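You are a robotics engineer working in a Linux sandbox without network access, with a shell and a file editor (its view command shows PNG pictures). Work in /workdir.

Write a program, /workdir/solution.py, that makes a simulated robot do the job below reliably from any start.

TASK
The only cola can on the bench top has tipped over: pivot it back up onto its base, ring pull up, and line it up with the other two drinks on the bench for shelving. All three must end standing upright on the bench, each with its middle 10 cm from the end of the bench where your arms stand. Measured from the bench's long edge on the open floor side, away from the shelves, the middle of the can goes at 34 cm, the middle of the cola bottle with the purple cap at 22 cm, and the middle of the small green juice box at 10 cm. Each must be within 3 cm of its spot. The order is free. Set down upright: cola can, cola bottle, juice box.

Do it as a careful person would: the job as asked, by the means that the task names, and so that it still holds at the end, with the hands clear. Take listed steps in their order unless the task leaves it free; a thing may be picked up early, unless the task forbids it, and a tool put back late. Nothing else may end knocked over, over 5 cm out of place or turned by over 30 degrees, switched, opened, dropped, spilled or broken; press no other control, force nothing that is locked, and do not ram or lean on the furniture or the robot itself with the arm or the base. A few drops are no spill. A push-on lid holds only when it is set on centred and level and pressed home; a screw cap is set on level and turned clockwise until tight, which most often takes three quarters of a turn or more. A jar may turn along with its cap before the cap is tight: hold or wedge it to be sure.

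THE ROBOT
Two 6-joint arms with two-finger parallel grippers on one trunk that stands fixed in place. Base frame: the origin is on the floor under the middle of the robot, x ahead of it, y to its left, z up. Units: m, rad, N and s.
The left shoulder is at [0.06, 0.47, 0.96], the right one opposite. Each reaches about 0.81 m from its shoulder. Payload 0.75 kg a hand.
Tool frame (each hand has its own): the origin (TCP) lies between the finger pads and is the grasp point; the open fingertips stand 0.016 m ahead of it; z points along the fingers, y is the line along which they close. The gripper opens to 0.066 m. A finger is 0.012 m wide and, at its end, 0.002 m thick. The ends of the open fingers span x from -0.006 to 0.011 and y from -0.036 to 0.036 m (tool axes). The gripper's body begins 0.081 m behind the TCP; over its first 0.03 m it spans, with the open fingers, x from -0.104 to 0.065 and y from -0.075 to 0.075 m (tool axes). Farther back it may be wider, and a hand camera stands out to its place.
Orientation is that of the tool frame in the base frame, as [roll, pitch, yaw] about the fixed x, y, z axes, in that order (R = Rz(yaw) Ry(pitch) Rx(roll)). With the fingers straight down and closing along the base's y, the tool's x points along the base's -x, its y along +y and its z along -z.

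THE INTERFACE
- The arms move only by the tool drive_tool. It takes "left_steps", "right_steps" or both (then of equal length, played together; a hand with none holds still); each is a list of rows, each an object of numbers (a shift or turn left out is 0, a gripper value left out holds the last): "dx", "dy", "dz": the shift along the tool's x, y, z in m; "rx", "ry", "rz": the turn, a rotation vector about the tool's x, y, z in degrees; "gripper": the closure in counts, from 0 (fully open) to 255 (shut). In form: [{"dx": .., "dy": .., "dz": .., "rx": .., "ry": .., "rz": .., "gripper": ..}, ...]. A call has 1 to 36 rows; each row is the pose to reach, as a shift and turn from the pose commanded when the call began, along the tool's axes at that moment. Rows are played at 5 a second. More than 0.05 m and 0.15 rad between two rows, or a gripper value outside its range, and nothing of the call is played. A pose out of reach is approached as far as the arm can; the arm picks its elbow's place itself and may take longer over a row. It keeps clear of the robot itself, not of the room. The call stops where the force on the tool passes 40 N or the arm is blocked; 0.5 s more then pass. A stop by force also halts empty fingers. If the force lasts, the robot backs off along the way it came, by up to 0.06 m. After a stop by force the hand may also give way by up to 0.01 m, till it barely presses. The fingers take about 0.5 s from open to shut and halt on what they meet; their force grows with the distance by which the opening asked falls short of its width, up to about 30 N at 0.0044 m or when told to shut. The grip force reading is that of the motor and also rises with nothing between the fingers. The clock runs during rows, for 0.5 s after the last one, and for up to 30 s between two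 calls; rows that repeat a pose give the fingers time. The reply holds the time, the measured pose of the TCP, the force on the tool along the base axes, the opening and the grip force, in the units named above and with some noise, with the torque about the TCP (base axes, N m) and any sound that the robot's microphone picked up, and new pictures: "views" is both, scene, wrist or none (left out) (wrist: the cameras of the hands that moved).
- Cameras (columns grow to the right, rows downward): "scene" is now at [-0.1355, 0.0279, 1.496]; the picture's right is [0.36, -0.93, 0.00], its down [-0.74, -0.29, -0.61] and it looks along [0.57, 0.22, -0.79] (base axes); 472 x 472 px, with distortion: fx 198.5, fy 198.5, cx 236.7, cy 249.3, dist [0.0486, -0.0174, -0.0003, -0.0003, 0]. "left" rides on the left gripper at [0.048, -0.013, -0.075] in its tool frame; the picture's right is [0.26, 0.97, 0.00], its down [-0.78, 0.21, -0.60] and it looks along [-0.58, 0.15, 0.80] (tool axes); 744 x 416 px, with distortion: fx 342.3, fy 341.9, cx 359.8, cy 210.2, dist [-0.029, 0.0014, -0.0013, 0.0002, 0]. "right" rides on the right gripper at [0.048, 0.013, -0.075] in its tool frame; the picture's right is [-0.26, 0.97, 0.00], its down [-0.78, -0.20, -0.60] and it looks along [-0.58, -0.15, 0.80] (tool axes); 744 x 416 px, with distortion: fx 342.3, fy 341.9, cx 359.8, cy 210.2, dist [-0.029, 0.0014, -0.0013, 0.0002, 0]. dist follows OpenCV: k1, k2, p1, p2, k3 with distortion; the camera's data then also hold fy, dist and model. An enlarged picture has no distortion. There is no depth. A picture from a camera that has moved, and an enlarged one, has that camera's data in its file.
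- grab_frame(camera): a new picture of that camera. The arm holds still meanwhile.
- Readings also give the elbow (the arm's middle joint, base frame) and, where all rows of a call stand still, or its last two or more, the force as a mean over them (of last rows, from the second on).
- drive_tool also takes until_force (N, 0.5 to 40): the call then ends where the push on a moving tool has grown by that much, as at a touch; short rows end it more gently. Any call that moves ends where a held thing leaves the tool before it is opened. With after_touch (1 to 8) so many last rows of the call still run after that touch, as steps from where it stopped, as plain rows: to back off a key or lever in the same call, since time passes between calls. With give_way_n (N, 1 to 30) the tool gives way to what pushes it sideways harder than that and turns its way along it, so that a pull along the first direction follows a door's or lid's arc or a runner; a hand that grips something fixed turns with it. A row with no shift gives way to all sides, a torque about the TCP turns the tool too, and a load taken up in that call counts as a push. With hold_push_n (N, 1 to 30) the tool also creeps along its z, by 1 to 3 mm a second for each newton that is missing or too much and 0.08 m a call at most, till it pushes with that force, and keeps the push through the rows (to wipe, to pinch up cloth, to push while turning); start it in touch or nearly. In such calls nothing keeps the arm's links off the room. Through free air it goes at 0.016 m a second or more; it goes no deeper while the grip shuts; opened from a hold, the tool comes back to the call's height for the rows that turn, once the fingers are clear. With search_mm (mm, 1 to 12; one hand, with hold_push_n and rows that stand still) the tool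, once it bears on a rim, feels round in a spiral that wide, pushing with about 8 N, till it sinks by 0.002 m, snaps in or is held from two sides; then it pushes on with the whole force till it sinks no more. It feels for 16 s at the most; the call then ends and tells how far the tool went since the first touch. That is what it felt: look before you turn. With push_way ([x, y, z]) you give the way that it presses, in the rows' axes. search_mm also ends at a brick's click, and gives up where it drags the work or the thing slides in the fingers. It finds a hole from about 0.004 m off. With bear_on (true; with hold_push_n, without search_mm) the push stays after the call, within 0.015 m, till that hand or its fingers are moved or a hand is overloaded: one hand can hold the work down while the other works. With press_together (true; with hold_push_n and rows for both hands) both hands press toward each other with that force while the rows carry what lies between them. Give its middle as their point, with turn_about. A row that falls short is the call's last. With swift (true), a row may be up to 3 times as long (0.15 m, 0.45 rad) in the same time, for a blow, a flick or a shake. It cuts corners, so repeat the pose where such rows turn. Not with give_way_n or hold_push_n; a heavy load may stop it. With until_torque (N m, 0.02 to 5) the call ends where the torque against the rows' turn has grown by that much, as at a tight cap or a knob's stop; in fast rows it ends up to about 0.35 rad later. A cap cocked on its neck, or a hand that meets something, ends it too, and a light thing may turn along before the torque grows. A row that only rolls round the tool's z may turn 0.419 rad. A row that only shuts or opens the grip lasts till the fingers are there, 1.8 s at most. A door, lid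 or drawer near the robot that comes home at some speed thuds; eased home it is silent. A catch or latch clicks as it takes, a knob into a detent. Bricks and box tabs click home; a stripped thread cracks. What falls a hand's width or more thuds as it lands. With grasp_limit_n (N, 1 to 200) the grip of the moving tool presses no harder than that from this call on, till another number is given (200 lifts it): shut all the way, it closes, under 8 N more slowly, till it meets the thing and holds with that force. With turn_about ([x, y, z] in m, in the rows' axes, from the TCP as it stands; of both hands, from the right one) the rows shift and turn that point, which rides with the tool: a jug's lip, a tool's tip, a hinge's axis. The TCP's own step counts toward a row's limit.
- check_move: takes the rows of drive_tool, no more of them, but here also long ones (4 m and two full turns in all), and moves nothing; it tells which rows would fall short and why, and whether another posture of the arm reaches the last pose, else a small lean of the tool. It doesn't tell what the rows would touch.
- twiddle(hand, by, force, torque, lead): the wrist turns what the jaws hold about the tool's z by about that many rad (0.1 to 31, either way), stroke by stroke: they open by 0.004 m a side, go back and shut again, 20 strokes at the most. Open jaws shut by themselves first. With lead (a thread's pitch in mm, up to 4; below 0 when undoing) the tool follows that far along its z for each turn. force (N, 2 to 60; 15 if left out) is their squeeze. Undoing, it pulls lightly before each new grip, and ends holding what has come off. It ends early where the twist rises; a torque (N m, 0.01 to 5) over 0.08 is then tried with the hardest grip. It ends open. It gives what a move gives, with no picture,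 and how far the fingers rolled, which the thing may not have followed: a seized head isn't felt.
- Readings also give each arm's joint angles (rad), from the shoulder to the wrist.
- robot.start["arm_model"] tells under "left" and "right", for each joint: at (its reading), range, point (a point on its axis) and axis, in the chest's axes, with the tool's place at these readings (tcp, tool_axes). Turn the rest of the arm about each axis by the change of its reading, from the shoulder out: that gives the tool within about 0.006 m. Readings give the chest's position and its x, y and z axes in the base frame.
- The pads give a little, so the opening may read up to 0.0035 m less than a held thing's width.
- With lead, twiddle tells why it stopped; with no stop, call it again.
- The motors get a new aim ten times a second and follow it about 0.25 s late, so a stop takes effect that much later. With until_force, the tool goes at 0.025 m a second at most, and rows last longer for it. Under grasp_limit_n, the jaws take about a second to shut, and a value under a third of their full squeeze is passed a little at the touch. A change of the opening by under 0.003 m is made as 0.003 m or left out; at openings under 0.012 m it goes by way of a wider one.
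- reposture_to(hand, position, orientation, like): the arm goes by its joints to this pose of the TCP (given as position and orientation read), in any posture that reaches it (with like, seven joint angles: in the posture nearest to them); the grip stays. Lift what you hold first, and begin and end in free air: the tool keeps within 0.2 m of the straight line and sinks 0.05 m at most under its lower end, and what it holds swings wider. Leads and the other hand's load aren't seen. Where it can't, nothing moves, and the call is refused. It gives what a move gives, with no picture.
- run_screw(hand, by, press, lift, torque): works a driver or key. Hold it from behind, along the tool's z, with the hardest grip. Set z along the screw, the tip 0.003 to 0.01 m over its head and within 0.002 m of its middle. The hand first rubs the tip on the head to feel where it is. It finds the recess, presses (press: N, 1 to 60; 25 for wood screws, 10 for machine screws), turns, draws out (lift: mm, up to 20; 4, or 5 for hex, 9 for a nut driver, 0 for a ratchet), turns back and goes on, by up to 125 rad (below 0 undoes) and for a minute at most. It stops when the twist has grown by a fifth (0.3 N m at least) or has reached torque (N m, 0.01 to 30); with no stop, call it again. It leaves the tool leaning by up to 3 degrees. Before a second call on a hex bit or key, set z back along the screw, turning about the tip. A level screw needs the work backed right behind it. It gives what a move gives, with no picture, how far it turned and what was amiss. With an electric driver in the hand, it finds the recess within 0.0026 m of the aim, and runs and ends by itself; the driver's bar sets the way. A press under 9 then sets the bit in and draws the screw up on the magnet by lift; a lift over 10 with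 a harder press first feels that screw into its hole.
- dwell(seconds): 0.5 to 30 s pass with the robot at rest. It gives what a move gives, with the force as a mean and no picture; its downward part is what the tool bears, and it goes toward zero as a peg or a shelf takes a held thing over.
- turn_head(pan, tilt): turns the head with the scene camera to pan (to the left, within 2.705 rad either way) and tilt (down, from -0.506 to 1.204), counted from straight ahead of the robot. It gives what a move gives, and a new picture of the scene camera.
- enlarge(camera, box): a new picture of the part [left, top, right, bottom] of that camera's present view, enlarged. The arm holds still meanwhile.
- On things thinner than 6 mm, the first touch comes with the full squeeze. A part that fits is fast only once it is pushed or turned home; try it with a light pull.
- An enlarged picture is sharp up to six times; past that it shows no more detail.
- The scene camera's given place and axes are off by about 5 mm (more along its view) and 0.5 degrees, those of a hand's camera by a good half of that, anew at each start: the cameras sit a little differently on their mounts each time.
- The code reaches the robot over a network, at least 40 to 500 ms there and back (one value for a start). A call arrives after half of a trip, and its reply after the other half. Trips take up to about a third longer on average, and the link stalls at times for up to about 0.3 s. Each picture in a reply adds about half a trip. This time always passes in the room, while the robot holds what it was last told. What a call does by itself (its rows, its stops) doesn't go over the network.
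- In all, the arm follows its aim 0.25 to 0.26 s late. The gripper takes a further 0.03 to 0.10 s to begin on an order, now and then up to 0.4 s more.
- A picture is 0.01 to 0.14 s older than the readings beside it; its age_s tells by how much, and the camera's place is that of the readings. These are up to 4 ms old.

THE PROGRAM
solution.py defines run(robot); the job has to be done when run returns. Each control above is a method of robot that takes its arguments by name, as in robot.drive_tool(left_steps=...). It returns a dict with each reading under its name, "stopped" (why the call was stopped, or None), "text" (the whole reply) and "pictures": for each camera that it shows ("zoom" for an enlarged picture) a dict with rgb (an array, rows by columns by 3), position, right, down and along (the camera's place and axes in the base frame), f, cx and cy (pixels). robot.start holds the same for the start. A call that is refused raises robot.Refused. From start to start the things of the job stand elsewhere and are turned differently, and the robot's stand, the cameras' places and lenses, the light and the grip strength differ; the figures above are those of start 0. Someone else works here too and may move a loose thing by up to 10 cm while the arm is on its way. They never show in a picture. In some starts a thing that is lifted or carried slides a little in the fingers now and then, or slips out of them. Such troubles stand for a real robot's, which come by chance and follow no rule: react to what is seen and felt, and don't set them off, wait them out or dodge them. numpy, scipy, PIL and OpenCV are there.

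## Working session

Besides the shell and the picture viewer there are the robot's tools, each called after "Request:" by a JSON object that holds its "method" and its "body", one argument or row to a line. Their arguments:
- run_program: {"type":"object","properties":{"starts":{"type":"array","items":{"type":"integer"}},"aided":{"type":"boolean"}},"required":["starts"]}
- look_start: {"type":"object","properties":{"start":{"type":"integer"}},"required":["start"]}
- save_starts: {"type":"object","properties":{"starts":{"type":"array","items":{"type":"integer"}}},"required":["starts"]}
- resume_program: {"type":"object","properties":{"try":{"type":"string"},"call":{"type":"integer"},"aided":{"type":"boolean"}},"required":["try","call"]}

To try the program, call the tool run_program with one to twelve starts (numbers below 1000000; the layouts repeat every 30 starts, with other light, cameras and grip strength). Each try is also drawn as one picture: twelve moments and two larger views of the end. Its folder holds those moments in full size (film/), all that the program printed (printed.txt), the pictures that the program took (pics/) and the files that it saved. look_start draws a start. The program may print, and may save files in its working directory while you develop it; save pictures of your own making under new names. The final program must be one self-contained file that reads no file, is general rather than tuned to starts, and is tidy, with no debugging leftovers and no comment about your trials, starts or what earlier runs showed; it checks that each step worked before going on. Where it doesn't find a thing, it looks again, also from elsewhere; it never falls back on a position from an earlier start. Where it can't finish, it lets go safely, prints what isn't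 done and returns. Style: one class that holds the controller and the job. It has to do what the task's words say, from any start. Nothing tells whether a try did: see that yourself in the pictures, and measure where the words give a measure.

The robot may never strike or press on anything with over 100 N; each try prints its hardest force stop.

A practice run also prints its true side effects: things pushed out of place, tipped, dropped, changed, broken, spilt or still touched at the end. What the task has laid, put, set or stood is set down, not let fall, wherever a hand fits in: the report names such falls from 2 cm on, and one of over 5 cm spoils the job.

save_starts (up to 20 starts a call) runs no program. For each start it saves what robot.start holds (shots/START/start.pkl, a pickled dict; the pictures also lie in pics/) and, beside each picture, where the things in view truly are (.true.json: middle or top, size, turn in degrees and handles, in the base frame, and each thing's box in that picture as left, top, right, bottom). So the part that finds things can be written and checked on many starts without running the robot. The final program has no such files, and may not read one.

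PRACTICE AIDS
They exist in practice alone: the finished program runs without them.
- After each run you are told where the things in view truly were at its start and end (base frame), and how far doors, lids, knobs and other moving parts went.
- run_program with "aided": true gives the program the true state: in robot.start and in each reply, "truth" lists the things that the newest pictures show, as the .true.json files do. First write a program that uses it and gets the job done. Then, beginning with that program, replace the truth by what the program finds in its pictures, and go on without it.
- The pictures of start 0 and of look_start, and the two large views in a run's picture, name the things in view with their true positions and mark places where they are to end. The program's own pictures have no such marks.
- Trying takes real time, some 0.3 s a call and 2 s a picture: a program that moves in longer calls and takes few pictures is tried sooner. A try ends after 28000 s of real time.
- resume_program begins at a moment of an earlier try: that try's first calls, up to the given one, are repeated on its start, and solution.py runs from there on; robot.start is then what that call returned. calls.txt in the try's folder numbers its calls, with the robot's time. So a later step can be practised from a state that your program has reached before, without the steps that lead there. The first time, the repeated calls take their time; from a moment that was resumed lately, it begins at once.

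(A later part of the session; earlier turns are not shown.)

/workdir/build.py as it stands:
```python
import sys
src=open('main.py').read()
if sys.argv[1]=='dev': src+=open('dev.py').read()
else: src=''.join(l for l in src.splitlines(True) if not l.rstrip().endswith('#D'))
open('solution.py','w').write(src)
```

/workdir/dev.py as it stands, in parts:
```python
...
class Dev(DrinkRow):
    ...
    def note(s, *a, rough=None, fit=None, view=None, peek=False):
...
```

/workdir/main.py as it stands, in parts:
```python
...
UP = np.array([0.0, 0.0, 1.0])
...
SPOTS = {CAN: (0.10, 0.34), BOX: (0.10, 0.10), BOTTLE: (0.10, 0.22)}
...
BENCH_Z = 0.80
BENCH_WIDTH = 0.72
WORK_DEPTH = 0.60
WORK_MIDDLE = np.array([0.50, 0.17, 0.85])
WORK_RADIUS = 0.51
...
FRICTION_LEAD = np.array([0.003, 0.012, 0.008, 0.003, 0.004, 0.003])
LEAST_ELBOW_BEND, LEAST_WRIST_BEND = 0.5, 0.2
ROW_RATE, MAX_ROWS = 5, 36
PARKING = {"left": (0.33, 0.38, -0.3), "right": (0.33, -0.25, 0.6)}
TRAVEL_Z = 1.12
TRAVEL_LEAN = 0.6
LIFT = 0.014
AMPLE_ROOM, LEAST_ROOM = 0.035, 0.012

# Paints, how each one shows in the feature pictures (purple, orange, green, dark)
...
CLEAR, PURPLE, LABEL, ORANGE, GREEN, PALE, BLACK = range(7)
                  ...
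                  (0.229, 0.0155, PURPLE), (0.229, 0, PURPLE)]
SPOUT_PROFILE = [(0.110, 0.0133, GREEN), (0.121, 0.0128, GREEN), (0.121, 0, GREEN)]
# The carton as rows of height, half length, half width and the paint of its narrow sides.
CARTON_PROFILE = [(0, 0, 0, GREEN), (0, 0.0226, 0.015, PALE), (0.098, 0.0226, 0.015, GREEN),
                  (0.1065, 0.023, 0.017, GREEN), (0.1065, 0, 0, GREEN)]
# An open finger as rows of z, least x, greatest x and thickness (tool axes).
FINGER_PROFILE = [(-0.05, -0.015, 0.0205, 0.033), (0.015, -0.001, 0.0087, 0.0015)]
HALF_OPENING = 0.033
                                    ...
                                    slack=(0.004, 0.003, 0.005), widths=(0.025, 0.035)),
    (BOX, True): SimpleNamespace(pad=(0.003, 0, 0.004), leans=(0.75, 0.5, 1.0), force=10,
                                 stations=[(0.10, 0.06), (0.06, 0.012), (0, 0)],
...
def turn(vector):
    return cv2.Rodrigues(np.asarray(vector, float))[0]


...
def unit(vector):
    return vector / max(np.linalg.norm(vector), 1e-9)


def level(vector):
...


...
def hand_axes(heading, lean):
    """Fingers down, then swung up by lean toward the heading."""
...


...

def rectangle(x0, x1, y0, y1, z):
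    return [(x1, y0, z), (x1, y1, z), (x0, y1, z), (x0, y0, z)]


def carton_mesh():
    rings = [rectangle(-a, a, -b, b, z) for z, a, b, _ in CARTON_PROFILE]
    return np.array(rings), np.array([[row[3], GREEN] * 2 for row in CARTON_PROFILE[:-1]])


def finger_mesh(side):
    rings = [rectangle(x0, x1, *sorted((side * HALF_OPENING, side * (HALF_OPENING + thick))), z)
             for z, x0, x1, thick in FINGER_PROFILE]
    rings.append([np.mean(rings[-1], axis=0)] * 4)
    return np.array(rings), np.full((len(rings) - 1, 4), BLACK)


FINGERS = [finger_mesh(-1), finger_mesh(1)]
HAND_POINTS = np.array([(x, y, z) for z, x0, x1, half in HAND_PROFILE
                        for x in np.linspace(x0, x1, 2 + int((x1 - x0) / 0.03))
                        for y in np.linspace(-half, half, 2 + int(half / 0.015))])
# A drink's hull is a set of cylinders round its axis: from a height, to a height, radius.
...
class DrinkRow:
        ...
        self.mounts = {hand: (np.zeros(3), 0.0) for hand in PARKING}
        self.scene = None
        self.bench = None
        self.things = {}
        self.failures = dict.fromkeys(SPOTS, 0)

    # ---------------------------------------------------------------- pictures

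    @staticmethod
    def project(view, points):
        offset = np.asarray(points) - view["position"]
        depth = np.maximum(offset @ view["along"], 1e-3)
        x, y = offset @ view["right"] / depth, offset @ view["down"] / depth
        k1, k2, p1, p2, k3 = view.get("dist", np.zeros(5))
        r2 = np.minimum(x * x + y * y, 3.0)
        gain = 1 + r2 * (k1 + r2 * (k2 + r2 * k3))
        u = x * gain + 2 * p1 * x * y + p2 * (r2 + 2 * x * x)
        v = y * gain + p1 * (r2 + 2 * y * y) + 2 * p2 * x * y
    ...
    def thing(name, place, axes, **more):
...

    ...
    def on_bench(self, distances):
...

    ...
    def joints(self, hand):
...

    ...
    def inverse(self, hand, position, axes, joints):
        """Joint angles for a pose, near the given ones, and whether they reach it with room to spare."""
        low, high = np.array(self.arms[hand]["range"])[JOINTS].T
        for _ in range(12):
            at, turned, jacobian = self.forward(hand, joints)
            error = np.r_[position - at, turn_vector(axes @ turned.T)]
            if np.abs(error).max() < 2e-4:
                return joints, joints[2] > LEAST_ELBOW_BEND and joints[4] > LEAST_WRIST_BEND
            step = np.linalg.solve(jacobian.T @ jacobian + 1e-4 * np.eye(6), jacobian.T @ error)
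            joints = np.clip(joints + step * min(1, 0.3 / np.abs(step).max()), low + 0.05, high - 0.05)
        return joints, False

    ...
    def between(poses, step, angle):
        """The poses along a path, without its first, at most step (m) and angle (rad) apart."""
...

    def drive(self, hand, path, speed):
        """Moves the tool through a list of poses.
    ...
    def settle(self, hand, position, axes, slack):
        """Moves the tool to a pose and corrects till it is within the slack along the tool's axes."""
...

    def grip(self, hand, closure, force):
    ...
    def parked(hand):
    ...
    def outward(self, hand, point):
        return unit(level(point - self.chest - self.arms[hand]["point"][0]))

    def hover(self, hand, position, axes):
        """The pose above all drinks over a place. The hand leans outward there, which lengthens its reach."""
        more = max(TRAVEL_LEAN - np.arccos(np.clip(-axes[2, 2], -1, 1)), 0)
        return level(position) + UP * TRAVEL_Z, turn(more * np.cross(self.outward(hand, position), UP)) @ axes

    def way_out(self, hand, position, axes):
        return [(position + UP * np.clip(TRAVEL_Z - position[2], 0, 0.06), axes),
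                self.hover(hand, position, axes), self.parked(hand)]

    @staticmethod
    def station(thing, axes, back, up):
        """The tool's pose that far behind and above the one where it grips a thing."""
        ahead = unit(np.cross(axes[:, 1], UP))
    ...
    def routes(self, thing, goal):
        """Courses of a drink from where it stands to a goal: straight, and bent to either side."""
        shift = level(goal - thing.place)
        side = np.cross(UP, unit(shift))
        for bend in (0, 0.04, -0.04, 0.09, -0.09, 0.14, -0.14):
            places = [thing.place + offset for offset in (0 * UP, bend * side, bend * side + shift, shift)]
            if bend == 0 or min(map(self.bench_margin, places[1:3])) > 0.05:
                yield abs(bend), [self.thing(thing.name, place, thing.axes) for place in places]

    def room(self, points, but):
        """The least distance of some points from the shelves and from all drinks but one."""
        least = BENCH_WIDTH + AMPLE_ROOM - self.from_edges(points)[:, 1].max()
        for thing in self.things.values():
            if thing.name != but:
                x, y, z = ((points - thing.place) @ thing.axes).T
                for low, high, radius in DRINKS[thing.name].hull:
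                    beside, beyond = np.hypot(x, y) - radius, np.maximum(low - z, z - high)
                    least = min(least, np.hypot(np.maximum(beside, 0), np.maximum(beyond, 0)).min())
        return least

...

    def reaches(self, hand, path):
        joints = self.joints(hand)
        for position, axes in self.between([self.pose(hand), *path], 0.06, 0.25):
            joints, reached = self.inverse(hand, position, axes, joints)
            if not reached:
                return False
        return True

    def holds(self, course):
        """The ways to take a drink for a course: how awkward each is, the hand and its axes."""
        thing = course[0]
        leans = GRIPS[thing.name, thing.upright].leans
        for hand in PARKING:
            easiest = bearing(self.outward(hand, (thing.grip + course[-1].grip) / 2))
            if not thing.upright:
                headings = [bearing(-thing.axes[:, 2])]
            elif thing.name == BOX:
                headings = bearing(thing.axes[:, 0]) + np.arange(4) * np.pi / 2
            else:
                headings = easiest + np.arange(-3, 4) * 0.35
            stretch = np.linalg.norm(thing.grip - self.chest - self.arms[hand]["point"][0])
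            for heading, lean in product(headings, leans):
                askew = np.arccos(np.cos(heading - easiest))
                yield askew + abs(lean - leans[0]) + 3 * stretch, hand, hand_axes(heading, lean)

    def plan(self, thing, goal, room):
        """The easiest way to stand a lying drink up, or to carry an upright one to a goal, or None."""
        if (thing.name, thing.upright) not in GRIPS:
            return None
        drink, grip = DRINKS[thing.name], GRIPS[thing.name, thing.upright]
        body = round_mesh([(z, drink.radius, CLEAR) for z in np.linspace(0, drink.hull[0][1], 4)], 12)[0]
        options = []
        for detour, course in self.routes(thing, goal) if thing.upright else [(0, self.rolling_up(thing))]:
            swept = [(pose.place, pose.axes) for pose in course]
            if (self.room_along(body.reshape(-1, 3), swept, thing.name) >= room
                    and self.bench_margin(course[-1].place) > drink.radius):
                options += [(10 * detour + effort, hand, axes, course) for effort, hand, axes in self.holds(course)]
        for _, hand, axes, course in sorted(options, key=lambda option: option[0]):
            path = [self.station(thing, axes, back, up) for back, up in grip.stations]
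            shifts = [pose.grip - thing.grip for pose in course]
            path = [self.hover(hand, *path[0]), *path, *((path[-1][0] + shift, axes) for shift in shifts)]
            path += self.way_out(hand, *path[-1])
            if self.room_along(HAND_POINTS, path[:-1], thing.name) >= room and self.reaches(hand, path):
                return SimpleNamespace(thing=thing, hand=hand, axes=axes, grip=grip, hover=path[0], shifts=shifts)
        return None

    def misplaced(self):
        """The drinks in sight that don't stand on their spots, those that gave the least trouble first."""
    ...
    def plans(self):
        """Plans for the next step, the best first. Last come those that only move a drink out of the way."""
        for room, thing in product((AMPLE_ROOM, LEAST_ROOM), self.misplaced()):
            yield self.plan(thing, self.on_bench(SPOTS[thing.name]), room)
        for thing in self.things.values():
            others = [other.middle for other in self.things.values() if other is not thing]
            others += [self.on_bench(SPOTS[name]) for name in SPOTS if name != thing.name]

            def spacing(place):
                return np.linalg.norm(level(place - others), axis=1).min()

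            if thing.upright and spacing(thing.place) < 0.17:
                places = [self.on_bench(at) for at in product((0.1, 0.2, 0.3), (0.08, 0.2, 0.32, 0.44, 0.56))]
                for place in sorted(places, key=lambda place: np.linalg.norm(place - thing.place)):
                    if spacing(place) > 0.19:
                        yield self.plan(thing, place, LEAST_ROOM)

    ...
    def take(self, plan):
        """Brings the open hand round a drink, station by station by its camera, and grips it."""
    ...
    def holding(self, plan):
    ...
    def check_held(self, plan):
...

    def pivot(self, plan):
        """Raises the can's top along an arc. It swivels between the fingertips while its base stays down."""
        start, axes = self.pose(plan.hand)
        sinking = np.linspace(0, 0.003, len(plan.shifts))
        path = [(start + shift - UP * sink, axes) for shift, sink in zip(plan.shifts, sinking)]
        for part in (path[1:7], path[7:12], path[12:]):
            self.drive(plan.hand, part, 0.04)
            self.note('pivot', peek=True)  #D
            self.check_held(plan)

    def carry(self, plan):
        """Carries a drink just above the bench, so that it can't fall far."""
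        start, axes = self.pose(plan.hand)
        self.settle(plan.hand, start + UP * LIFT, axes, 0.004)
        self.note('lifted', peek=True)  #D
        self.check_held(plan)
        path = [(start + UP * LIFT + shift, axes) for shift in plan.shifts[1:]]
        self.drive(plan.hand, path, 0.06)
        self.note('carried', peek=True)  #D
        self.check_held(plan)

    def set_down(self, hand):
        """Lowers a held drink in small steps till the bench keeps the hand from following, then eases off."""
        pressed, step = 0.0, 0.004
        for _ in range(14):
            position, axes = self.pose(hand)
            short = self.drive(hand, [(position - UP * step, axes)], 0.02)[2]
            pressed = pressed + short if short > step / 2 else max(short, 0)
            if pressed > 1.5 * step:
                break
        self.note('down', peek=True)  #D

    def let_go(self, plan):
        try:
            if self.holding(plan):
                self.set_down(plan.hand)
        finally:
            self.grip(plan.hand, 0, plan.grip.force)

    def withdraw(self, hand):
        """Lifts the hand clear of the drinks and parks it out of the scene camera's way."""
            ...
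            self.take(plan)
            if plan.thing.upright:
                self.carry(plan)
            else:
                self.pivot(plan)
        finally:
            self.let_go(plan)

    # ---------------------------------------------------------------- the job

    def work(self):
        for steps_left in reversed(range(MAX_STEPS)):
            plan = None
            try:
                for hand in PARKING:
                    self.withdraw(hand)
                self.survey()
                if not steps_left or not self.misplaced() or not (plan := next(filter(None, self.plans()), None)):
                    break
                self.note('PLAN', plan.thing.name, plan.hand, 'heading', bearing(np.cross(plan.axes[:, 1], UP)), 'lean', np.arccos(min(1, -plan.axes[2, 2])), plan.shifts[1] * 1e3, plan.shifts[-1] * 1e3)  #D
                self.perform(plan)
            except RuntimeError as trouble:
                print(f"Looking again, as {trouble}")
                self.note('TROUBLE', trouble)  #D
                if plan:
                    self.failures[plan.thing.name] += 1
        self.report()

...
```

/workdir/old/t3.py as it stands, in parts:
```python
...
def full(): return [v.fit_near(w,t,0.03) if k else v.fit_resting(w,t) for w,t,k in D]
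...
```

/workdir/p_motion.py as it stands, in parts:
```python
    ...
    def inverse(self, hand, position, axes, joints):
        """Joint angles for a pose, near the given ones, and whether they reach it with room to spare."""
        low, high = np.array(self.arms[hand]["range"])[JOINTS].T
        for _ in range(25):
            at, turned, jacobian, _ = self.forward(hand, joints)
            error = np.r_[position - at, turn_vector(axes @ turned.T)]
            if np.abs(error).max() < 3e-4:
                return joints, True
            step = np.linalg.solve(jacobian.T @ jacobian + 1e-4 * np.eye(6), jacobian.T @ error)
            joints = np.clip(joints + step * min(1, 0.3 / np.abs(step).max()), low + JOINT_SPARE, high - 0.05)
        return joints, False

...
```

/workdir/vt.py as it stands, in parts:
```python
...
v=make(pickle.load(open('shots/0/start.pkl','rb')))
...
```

```bash
cd /workdir && awk '$1>=180 && $1<=192 || $1>=219 && $1<=240 {p=1} $1>192 && $1<219 && $1!="TRUE" {p=0} p' runs/010_start0/out.txt | grep -v unmoved | cut -c1-150 | tail -n 62; python -c "
import pickle
log,_=pickle.load(open('runs/010_start0/log.pkl','rb'))
for k in (135,136,137,138): print(k,[l for l in log[k][2]['text'].splitlines() if not l.startswith(('right','chest','head','left_'))], [[round(x,3) for x in r.values()] for r in log[k][1]['left_steps']])"
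```

```text
180 174.8 drive left [ 603.6   68.6 1024.1] miss [-2.   0.2  2.8] [-0.3 -0.2 -0.1] F [-23.2, 17.2, -7.3] 65.90
182 174.8 near left [ 0.7 -1.  -0.3] [-1.  -0.2  0.5] tool [3.8 0.8 7.3] mount [-1.6  0.1  1.4] 0.88 fit 0.91 0.99
      TRUE cola bottle [607.  71. 913.] yaw -23.0 tilt 0
183 177.3 grip left 255 [ 603.9   68.1 1024.8] 30.20 15.70 None
      TRUE cola bottle [605.  71. 914.] yaw -23.0 tilt 1
185 178.4 drive left [ 602.1   67.9 1025.6] miss [ -1.8  -0.2 -13.2] [ 0.9  1.  -0. ] F [-26.6, 19.8, -12.8] 30.20
      TRUE cola bottle [609.  71. 924.] yaw -23.0 tilt 0
186 179.5 drive left [ 604.9   68.7 1035.8] miss [ 1.   0.6 -3. ] [-0.   0.5 -0.1] F [1.9, -2.2, -6.9] 30.20
186 179.5 lifted
      TRUE cola bottle [609.  70. 924.] yaw -23.0 tilt 1
      TRUE cola bottle [599.  72. 913.] yaw -23.0 tilt 0
      TRUE cola bottle [600.  71. 913.] yaw -23.0 tilt 0
189 181.8 drive left [ 597.4   68.5 1024.7] miss [ 0.7 -0.5  4.1] [-0.1 -0.3 -0. ] F [-3.5, 1.8, 1.5] 30.20
      TRUE cola bottle [601.  71. 913.] yaw -23.0 tilt 1
190 182.8 drive left [ 600.    67.1 1024.7] miss [ 2.6 -1.4  4. ] [-0.6 -0.9  0. ] F [13.8, -11.3, 9.1] 30.20
190 182.8 down
      TRUE cola bottle [598.  73. 913.] yaw -23.0 tilt 0
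192 184.9 grip left 0 [ 599.7   66.5 1024.8] 65.90 0.00 None
      TRUE cola bottle [597.  73. 913.] yaw -23.0 tilt 1
220 209.3 near left [ 1.3 -1.4 -0.2] [-0.8 -0.4 -1. ] tool [3.  0.3 4.6] mount [-1.6  0.1  1.4] 0.88 fit 0.90 0.99
      TRUE cola bottle [598.  71. 913.] yaw -23.0 tilt 0
221 212.0 grip left 255 [ 595.9   67.6 1021.9] 29.60 17.50 None
      TRUE cola bottle [597.  73. 915.] yaw -23.0 tilt 1
223 213.1 drive left [ 594.6   68.6 1023.9] miss [ -1.3   1.  -12. ] [ 0.9  0.8 -0.2] F [-25.5, 19.0, -12.6] 29.60
      TRUE cola bottle [599.  72. 923.] yaw -22.0 tilt 1
224 214.1 drive left [ 596.4   68.  1032.3] miss [ 0.5  0.4 -3.6] [0.5 0.5 0.3] F [0.5, -0.6, -6.5] 29.60
224 214.1 lifted
      TRUE cola bottle [599.  71. 923.] yaw -22.0 tilt 1
      TRUE cola bottle [395. 102. 922.] yaw -21.0 tilt 2
226 218.8 drive left [ 388.9   98.  1031.3] miss [ 1.4  1.6 -4.6] [ 0.4 -0.8  0.4] F [13.0, -15.2, -2.6] 29.60
226 218.8 carried
      TRUE cola bottle [394. 102. 918.] yaw -21.0 tilt 2
228 219.9 drive left [ 387.8   97.9 1027.8] miss [-1.1 -0.1  0.5] [-0.3 -0.1 -0.1] F [8.8, -10.7, 0.2] 29.60
      TRUE cola bottle [393. 101. 917.] yaw -21.0 tilt 2
229 220.9 drive left [ 386.8   97.7 1026.5] miss [-1.  -0.2  2.7] [-0.1 -0.  -0.1] F [5.0, -5.1, 0.9] 29.60
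      TRUE cola bottle [393. 100. 917.] yaw -21.0 tilt 2
230 221.9 drive left [ 387.    97.2 1026.2] miss [ 0.2 -0.5  3.7] [-0.3 -0.2  0. ] F [3.7, -2.4, 2.6] 29.60
230 221.9 down
      TRUE cola bottle [393. 100. 916.] yaw -21.0 tilt 2
      TRUE cola bottle [394.  99. 913.] yaw -21.0 tilt 1
232 224.1 grip left 0 [ 386.4   98.6 1024. ] 65.50 0.00 None
      TRUE cola bottle [395. 101. 913.] yaw -21.0 tilt 0
      TRUE cola bottle [394. 101. 913.] yaw -21.0 tilt 0
234 226.2 drive left [ 385.6   96.2 1089.2] miss [-0.8 -2.4  5.2] [-0.7 -1.  -0.6] F [-0.7, 0.6, -9.7] 65.50
235 229.2 drive left [ 331.4  380.5 1120.9] miss [1.4 0.5 0.9] [-1.2 -0.2  0.1] F [9.5, -4.5, 6.9] 65.50
237 230.3 bench [0.5 0.4] [ 1.  0. -0.  1.] [ 306. -118.]
238 230.3 find juice box rough 0.82 0.70 True fit 0.69 0.68 True [101.7 105.4]
239 230.3 find cola bottle rough 0.79 0.73 True fit 0.75 0.78 True [101.3 218.3]
240 230.3 find cola can rough 0.61 0.79 True fit 0.74 0.83 True [107.1 337.6]
135 ['time_s: 134.0', "left joints allow a turn about the tool's z of: [2.967, -3.142]"] [[-0.005, 0.0, -0.005, -0.003, 0.0, -0.003], [-0.01, 0.0, -0.01, -0.006, 0.0, -0.006]]
136 ['time_s: 135.0', "left joints allow a turn about the tool's z of: [2.967, -3.142]"] [[-0.015, 0.001, -0.017, -0.202, -2.236, 0.064], [-0.021, 0.001, -0.022, -0.313, -3.149, 0.092]]
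137 ['time_s: 135.8', "left joints allow a turn about the tool's z of: [2.967, -3.142]"] [[-0.004, 0.002, -0.008, 0.05, -0.426, 0.118]]
138 ['time_s: 136.8', "left joints allow a turn about the tool's z of: [2.967, -3.142]", 'stops so far: 1, the hardest at 40 N', 'stopped in row 1 (left hand): the force on the tool passed its limit at 40 N (the readings are from after the stop); the commanded pose is now the measured one'] [[-0.001, -0.0, -0.004, -0.257, -0.547, -0.259]]
```

```bash
cd /workdir && cat > ed.py <<'EOF'
class Ed:
    def __init__(s,f='main.py'): s.f=f; s.t=open(f).read()
    def rep(s,a,b):
        assert s.t.count(a)==1,(s.t.count(a),a); s.t=s.t.replace(a,b)
    def span(s,a,b,new):
        assert s.t.count(a)==1,(s.t.count(a),a); i=s.t.index(a); j=s.t.index(b,i+1); s.t=s.t[:i]+new+s.t[j:]
    def save(s): open(s.f,'w').write(s.t)
EOF
python - <<'EOF'
from ed import Ed
e=Ed()
e.span("# The carton as rows","# An open finger",'''# The carton as rows of height, half length, half width and the paint of its narrow sides,
# and half of its outline, in shares of these lengths.
CARTON_PROFILE = [(0, 0, 0, GREEN), (0, 0.022, 0.0175, GREEN), (0.003, 0.0225, 0.0175, PALE),
                  (0.0975, 0.0225, 0.0175, GREEN), (0.1065, 0.0236, 0.0175, GREEN), (0.1065, 0, 0, GREEN)]
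CARTON_OUTLINE = np.array([(1, -0.85), (1, 0.85), (0.83, 1), (-0.83, 1)])
''')
e.rep("SPOUT_PROFILE = [(0.110,","SPOUT_PROFILE = [(0.111,")
e.span("def rectangle","FINGERS = ",'''def carton_mesh():
    outline = np.r_[CARTON_OUTLINE, -CARTON_OUTLINE]
    rings = [np.c_[outline * (a, b), np.full(len(outline), z)] for z, a, b, _ in CARTON_PROFILE]
    return np.array(rings), np.array([[row[3], GREEN, GREEN, GREEN] * 2 for row in CARTON_PROFILE[:-1]])


def finger_mesh(side):
    rings = []
    for z, x0, x1, thickness in FINGER_PROFILE:
        y0, y1 = sorted((side * HALF_OPENING, side * (HALF_OPENING + thickness)))
        rings.append([(x1, y0, z), (x1, y1, z), (x0, y1, z), (x0, y0, z)])
    rings.append([np.mean(rings[-1], axis=0)] * 4)
    return np.array(rings), np.full((len(rings) - 1, 4), BLACK)


''')
e.rep("LEAST_ELBOW_BEND, LEAST_WRIST_BEND = 0.5, 0.2\n","LEAST_WRIST_BEND = 0.25\n")
e.rep("LIFT = 0.014\nAMPLE_ROOM, LEAST_ROOM = 0.035, 0.012\n",'''LIFT = 0.013
# What a plan has to keep, from ample to tight: room round the hand (m) and bend of the elbow (rad).
MARGINS = [(0.035, 1.2), (0.03, 1.05), (0.012, 1.05), (0.012, 0.7)]
''')
e.rep("BENCH_WIDTH = 0.72\n","BENCH_WIDTH = 0.72\nSHELF_GAP = 0.035\n")
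e.rep("BENCH_WIDTH + AMPLE_ROOM","BENCH_WIDTH + SHELF_GAP")
e.rep("near the given ones, and whether they reach it with room to spare.","near the given ones, and whether they reach it.")
e.rep("return joints, joints[2] > LEAST_ELBOW_BEND and joints[4] > LEAST_WRIST_BEND","return joints, True")
e.rep("def reaches(self, hand, path):","def reaches(self, hand, path, bend):")
e.rep("            if not reached:\n","            if not reached or joints[2] < bend or joints[4] < LEAST_WRIST_BEND:\n")
e.rep("def plan(self, thing, goal, room):","def plan(self, thing, goal, room, bend):")
e.rep("self.reaches(hand, path):","self.reaches(hand, path, bend):")
e.rep('''        for room, thing in product((AMPLE_ROOM, LEAST_ROOM), self.misplaced()):
            yield self.plan(thing, self.on_bench(SPOTS[thing.name]), room)''','''        for margins, thing in product(MARGINS, self.misplaced()):
            yield self.plan(thing, self.on_bench(SPOTS[thing.name]), *margins)''')
e.rep("yield self.plan(thing, place, LEAST_ROOM)","yield self.plan(thing, place, *MARGINS[-2])")
e.rep("np.arange(-3, 4) * 0.35","np.arange(-5, 6) * 0.22")
e.rep("leans=(0.75, 0.5, 1.0)","leans=(0.5, 0.3, 0.75, 1.0)")
e.span("    def hover(","    @staticmethod\n    def station",'''    def hover(self, hand, position, axes):
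        """A pose above all drinks, near a given one. To be within reach, it leans outward and draws back."""
        outward = self.outward(hand, position)
        more = max(TRAVEL_LEAN - np.arccos(np.clip(-axes[2, 2], -1, 1)), 0)
        axes = turn(more * np.cross(unit(outward), UP)) @ axes
        beyond = max(np.linalg.norm(outward - WRIST_LENGTH * level(axes[:, 2])) - TRAVEL_REACH, 0)
        return level(position) - beyond * unit(outward) + UP * TRAVEL_Z, axes

    def way_home(self, hand, position, axes):
        return [self.hover(hand, position, axes), self.parked(hand)]

''')
e.rep("return unit(level(point - self.chest - self.arms[hand][\"point\"][0]))","return level(point - self.chest - self.arms[hand][\"point\"][0])")
e.rep('stretch = np.linalg.norm(thing.grip - self.chest - self.arms[hand]["point"][0])','stretch = np.linalg.norm(self.outward(hand, thing.grip))')
e.rep("TRAVEL_Z = 1.12\nTRAVEL_LEAN = 0.6\n","WRIST_LENGTH = 0.20\nTRAVEL_Z, TRAVEL_LEAN, TRAVEL_REACH = 1.12, 0.6, 0.40\nRISE = 0.035\n")
e.rep("path += self.way_out(hand, *path[-1])","path += [(path[-1][0] + UP * RISE, axes), *self.way_home(hand, *path[-1])]")
e.span("    def pivot(self","    # ---------------------------------------------------------------- the job",'''    def pivot(self, plan):
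        """Raises the can's top along an arc. It swivels between the fingertips while its base stays down."""
        start, axes = self.pose(plan.hand)
        sinking = np.linspace(0, 0.002, len(plan.shifts))
        path = [(start + shift - UP * sink, axes) for shift, sink in zip(plan.shifts, sinking)]
        for part in (path[1:7], path[7:12], path[12:]):
            miss = self.drive(plan.hand, part, 0.04)
            self.note('pivot', peek=True)  #D
            self.check_held(plan)
        self.set_down(plan.hand, max(miss[2], 0))

    def carry(self, plan):
        """Carries a drink just above the bench, so that it can't fall far."""
        start, axes = self.pose(plan.hand)
        path = [(start + UP * LIFT + shift, axes) for shift in plan.shifts]
        self.settle(plan.hand, *path[0], 0.004)
        self.note('lifted', peek=True)  #D
        for pose in self.between(path, 0.07, 1):
            self.check_held(plan)
            self.drive(plan.hand, [pose], 0.05)
            self.note('carried', peek=True)  #D
        self.check_held(plan)
        self.set_down(plan.hand)

    def set_down(self, hand, pressed=0.0):
        """Lowers a held drink in small steps till the bench keeps the hand from following, then eases off."""
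        step = 0.004
        for _ in range(16):
            if pressed > 2.2 * step:
                break
            position, axes = self.pose(hand)
            short = self.drive(hand, [(position - UP * step, axes)], 0.02)[2]
            pressed = pressed + short if short > step / 2 else max(short, 0)
        self.rise(hand, step / 2)
        self.note('down', peek=True)  #D

    def rise(self, hand, height):
        position, axes = self.pose(hand)
        self.drive(hand, [(position + UP * height, axes)], 0.05)

    def park(self, hand):
        """Takes the hand out of the scene camera's way."""
        if np.linalg.norm(self.pose(hand)[0] - self.parked(hand)[0]) > 0.03:
            self.drive(hand, self.way_home(hand, *self.pose(hand)), 0.15)

    def perform(self, plan):
        """Carries out a plan. Whatever happens, the drink is put down before the hand opens."""
        try:
            self.take(plan)
            if plan.thing.upright:
                self.carry(plan)
            else:
                self.pivot(plan)
        except RuntimeError:
            if self.holding(plan):
                self.set_down(plan.hand)
            raise
        finally:
            self.grip(plan.hand, 0, plan.grip.force)
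            self.rise(plan.hand, RISE)

''')
e.rep("self.withdraw(hand)","self.park(hand)")
e.span("        for bend in (0, 0.04","    def room(",'''        yield 0, [thing, self.thing(thing.name, thing.place + shift, thing.axes)]
        for aside in (0.04, -0.04, 0.09, -0.09, 0.14, -0.14):
            places = thing.place + np.array([0 * side, aside * side, aside * side + shift, shift])
            if min(map(self.bench_margin, places[1:3])) > 0.05:
                yield abs(aside), [self.thing(thing.name, place, thing.axes) for place in places]

''')
e.save()
EOF
python t10.py 0; python build.py dev
```

```text
0 piv l h-0.8 l0.0 | can l h-0.5 l0.3 b11 | box r h0.6 l0.5 b8 | tle l h-0.5 l1.4 b22 0.2s
1 piv l h-0.8 l0.0 | can l h-0.5 l0.3 b11 | box r h1.0 l0.8 b11 | tle l h-0.2 l1.2 b21 0.2s
2 piv l h-0.8 l0.0 | can l h-0.5 l0.3 b11 | box r h1.0 l0.5 b11 | tle l h-0.2 l1.4 b24 0.9s
3 piv l h-0.8 l0.0 | can l h-0.5 l0.3 b11 | tle l h-0.7 l0.8 b18 | can l h-0.3 l0.3 b10 | can l h-1.0 l0.6 b10 | can l h-0.3 l0.3 b10 | can l h-1.0 l0.6 b10 | can l h-0.3 l0.3 b10 | can l h-1.0 l0.6 b10 | can l h-0.3 l0.3 b10 3.0s
4 piv l h-0.8 l0.0 | can l h-0.4 l0.3 b11 | box r h0.8 l0.8 b15 | tle l h-0.6 l0.8 b18 0.1s
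5 piv l h-0.8 l0.0 | can l h-0.5 l0.3 b11 | box r h0.2 l0.8 b12 | tle l h-0.7 l0.8 b21 0.1s
6 piv l h-0.8 l0.0 | can l h-0.5 l0.3 b11 | box r h1.3 l0.5 b8 | tle l h-0.2 l1.2 b24 0.2s
7 piv l h-0.8 l0.0 | can l h-0.5 l0.3 b11 | box r h0.6 l0.8 b17 | tle l h-0.2 l1.2 b23 7.0s
8 piv l h-0.8 l0.0 | can l h-0.6 l0.3 b11 | box r h0.8 l0.5 b15 | tle l h-0.6 l1.4 b19 0.2s
9 box r h1.6 l0.8 b8 | tle l h-0.7 l0.8 b16 | piv l h-0.8 l0.0 | can l h-1.0 l0.6 b11 0.2s
10 piv l h-0.8 l0.0 | can l h-0.4 l0.3 b11 | box r h0.7 l0.8 b10 | tle l h-0.6 l0.8 b15 0.1s
11 piv l h-0.8 l0.0 | can l h-0.5 l0.3 b11 | box r h0.4 l1.0 b10 | tle l h-0.7 l0.8 b19 0.1s
12 piv l h-0.8 l0.0 | can l h-0.6 l0.3 b11 | box r h-0.1 l0.5 b18 | tle l h-0.3 l1.2 b21 0.2s
13 piv l h-0.8 l0.0 | can l h-0.5 l0.3 b11 | box r h0.2 l0.5 b13 | tle l h-0.7 l0.8 b16 0.1s
14 piv l h-0.8 l0.0 | can l h-0.5 l0.3 b11 | box r h0.2 l0.8 b18 | tle l h-0.2 l1.2 b25 0.2s
15 piv l h-0.8 l0.0 | can l h-0.6 l0.3 b11 | box r h0.1 l0.5 b14 | tle l h-0.6 l1.4 b21 0.2s
16 piv l h-0.8 l0.0 | can l h-0.4 l0.3 b11 | tle l h-0.6 l0.8 b20 | box r h0.0 l1.0 b18 0.7s
17 piv l h-0.8 l0.0 | can l h-0.5 l0.3 b11 | tle l h-0.4 l1.0 b25 | can l h-0.3 l0.3 b10 | can l h-1.0 l0.6 b10 | can l h-0.3 l0.3 b10 | can l h-1.0 l0.6 b10 | can l h-0.3 l0.3 b10 | can l h-1.0 l0.6 b10 | can l h-0.3 l0.3 b10 4.1s
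18 piv l h-0.8 l0.0 | can l h-0.5 l0.3 b11 | box r h1.4 l0.5 b12 | tle l h-0.7 l0.8 b18 0.1s
19 piv l h-0.8 l0.0 | can l h-0.6 l0.3 b11 | box r h1.0 l0.5 b16 | tle l h-0.3 l1.4 b25 2.5s
20 piv l h-0.8 l0.0 | can l h-0.5 l0.3 b11 | box r h0.9 l0.5 b12 | tle l h-0.5 l1.0 b19 0.1s
21 piv l h-0.8 l0.0 | can l h-0.5 l0.3 b11 | box r h1.4 l0.8 b11 | tle l h-0.7 l0.8 b22 0.1s
22 box r h-0.0 l0.8 b8 | piv l h-0.8 l0.0 | can l h-0.5 l0.3 b11 | tle l h-0.2 l1.4 b23 2.8s
23 box r h1.3 l0.5 b11 | tle l h-0.7 l0.8 b15 | piv l h-0.8 l0.0 | can l h-1.0 l0.6 b11 0.1s
24 piv l h-0.8 l0.0 | can l h-0.4 l0.3 b11 | box r h0.9 l0.8 b18 | tle l h-0.6 l0.8 b23 0.1s
25 piv l h-0.8 l0.0 | can l h-0.5 l0.3 b11 | box r h0.8 l0.5 b9 | tle l h-0.5 l1.0 b20 0.1s
26 piv l h-0.8 l0.0 | can l h-0.5 l0.3 b11 | box r h1.6 l0.5 b8 | tle l h-0.5 l1.4 b22 0.2s
27 piv l h-0.8 l0.0 | can l h-0.5 l0.3 b11 | box r h1.2 l0.5 b10 | tle l h-0.7 l0.8 b16 0.1s
28 piv l h-0.8 l0.0 | can l h-0.6 l0.3 b11 | box r h0.5 l0.5 b15 | tle l h-0.6 l1.0 b17 0.1s
29 piv l h-0.8 l0.0 | can l h-0.5 l0.3 b11 | box r h1.2 l0.5 b8 | tle l h-0.5 l1.0 b20 0.1s
```

```bash
cd /workdir && cat > t14.py <<'EOF'
exec(open('vt.py').read())
h='right'
for z in (0.845,0.88,0.92,1.02,1.12):
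    print('z',z)
    for lean in (0,0.3,0.5,0.75,1.0,1.2,1.4):
        out=[]
        for r in np.arange(0.3,0.8,0.05):
            j=v.joints(h); P=np.array([.06+r*np.cos(.9),-.47+r*np.sin(.9),z])
            for p,R in v.between([v.pose(h),(P,hand_axes(.9,lean))],.06,.25): j,ok=v.inverse(h,p,R,j)
            out.append('%4.2f/%5.2f'%(j[2],j[4]*np.cos(j[3])) if ok else '     -    ')
        print('  l%.2f'%lean,'  '.join(out))
EOF
python t14.py
```

```text
z 0.845
  l0.00 2.26/ 0.80  2.07/ 0.86  1.86/ 0.94  1.62/ 1.04  1.35/ 1.15  1.01/ 1.31       -           -           -           -    
  l0.30 2.48/ 0.41  2.30/ 0.46  2.11/ 0.52  1.90/ 0.60  1.68/ 0.69  1.42/ 0.81  1.09/ 0.96  0.56/ 1.21       -           -    
  l0.50 2.62/ 0.12  2.45/ 0.16  2.26/ 0.22  2.07/ 0.29  1.86/ 0.38  1.62/ 0.48  1.35/ 0.61  1.00/ 0.77       -           -    
  l0.75      -      2.61/-0.27  2.43/-0.20  2.24/-0.12  2.04/-0.03  1.83/ 0.07  1.59/ 0.18  1.31/ 0.32  0.94/ 0.50       -    
  l1.00      -           -           -           -           -           -           -      1.50/-0.10  1.20/ 0.05  0.76/ 0.27
  l1.20      -           -           -           -           -           -           -           -           -           -    
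  l1.40      -           -           -           -           -           -           -           -           -           -    
z 0.88
  l0.00 2.21/ 0.93  2.02/ 0.97  1.82/ 1.04  1.58/ 1.13  1.31/ 1.24  0.95/ 1.40       -           -           -           -    
  l0.30 2.43/ 0.56  2.26/ 0.59  2.07/ 0.63  1.87/ 0.70  1.64/ 0.79  1.38/ 0.90  1.05/ 1.04  0.45/ 1.33       -           -    
  l0.50 2.58/ 0.29  2.41/ 0.30  2.23/ 0.34  2.04/ 0.40  1.83/ 0.48  1.59/ 0.57  1.32/ 0.69  0.96/ 0.86       -           -    
  l0.75 2.75/-0.10  2.58/-0.10  2.41/-0.06  2.22/ 0.00  2.03/ 0.07  1.81/ 0.16  1.57/ 0.27  1.29/ 0.40  0.91/ 0.58       -    
  l1.00      -           -           -           -           -           -      1.75/-0.15  1.49/-0.03  1.19/ 0.12  0.75/ 0.34
  l1.20      -           -           -           -           -           -           -           -           -           -    
  l1.40      -           -           -           -           -           -           -           -           -           -    
z 0.92
  l0.00 2.15/ 1.07  1.96/ 1.10  1.76/ 1.16  1.52/ 1.24  1.24/ 1.35  0.86/ 1.52       -           -           -           -    
  l0.30 2.36/ 0.73  2.20/ 0.74  2.01/ 0.77  1.81/ 0.82  1.58/ 0.90  1.31/ 1.00  0.97/ 1.15       -           -           -    
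  l0.50 2.51/ 0.48  2.35/ 0.47  2.17/ 0.49  1.99/ 0.53  1.78/ 0.59  1.54/ 0.68  1.26/ 0.80  0.88/ 0.96       -           -    
  l0.75 2.68/ 0.13  2.53/ 0.09  2.36/ 0.10  2.18/ 0.14  1.99/ 0.20  1.77/ 0.27  1.53/ 0.37  1.24/ 0.50  0.85/ 0.68       -    
  l1.00      -           -           -           -           -      1.95/-0.14  1.73/-0.05  1.47/ 0.07  1.17/ 0.21  0.71/ 0.43
  l1.20      -           -           -           -           -           -           -           -           -      0.94/ 0.05
  l1.40      -           -           -           -           -           -           -           -           -           -    
z 1.02
  l0.00 1.91/ 1.42  1.73/ 1.43  1.53/ 1.48  1.28/ 1.55  0.95/ 1.67       -           -           -           -           -    
  l0.30 2.12/ 1.10  1.96/ 1.09  1.79/ 1.10  1.59/ 1.14  1.35/ 1.20  1.05/ 1.31  0.56/ 1.52       -           -           -    
  l0.50 2.26/ 0.88  2.12/ 0.84  1.96/ 0.83  1.78/ 0.86  1.57/ 0.90  1.33/ 0.98  1.01/ 1.10  0.42/ 1.36       -           -    
  l0.75 2.44/ 0.58  2.31/ 0.51  2.17/ 0.48  2.00/ 0.49  1.81/ 0.52  1.60/ 0.57  1.35/ 0.66  1.03/ 0.78  0.47/ 1.03       -    
  l1.00 2.62/ 0.24  2.50/ 0.15  2.35/ 0.10  2.19/ 0.10  2.02/ 0.12  1.82/ 0.16  1.60/ 0.23  1.34/ 0.33  1.00/ 0.47  0.28/ 0.81
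  l1.20      -           -           -           -           -           -      1.74/-0.10       -      1.20/ 0.11  0.79/ 0.30
  l1.40      -           -           -           -           -           -           -           -           -      0.97/-0.05
z 1.12
  l0.00 1.57/ 1.75  1.39/ 1.77  1.15/ 1.82  0.83/ 1.93       -           -           -           -           -           -    
  l0.30 1.78/ 1.44  1.64/ 1.42  1.46/ 1.43  1.24/ 1.48  0.95/ 1.56  0.38/ 1.80       -           -           -           -    
  l0.50 1.93/ 1.22  1.80/ 1.18  1.65/ 1.17  1.47/ 1.19  1.24/ 1.24  0.94/ 1.33  0.28/ 1.62       -           -           -    
  l0.75 2.12/ 0.93  2.01/ 0.86  1.88/ 0.83  1.72/ 0.82  1.53/ 0.84  1.31/ 0.90  1.02/ 0.99  0.52/ 1.20       -           -    
  l1.00 2.31/ 0.61  2.21/ 0.52  2.09/ 0.47  1.94/ 0.45  1.78/ 0.45  1.58/ 0.48  1.35/ 0.54  1.05/ 0.65  0.57/ 0.85       -    
  l1.20 2.46/ 0.34  2.36/ 0.23  2.24/ 0.16  2.10/ 0.13  1.94/ 0.13  1.75/ 0.15  1.54/ 0.20  1.28/ 0.29  0.95/ 0.42       -    
  l1.40      -           -           -           -           -           -           -      1.44/-0.05  1.14/ 0.06  0.71/ 0.25
```

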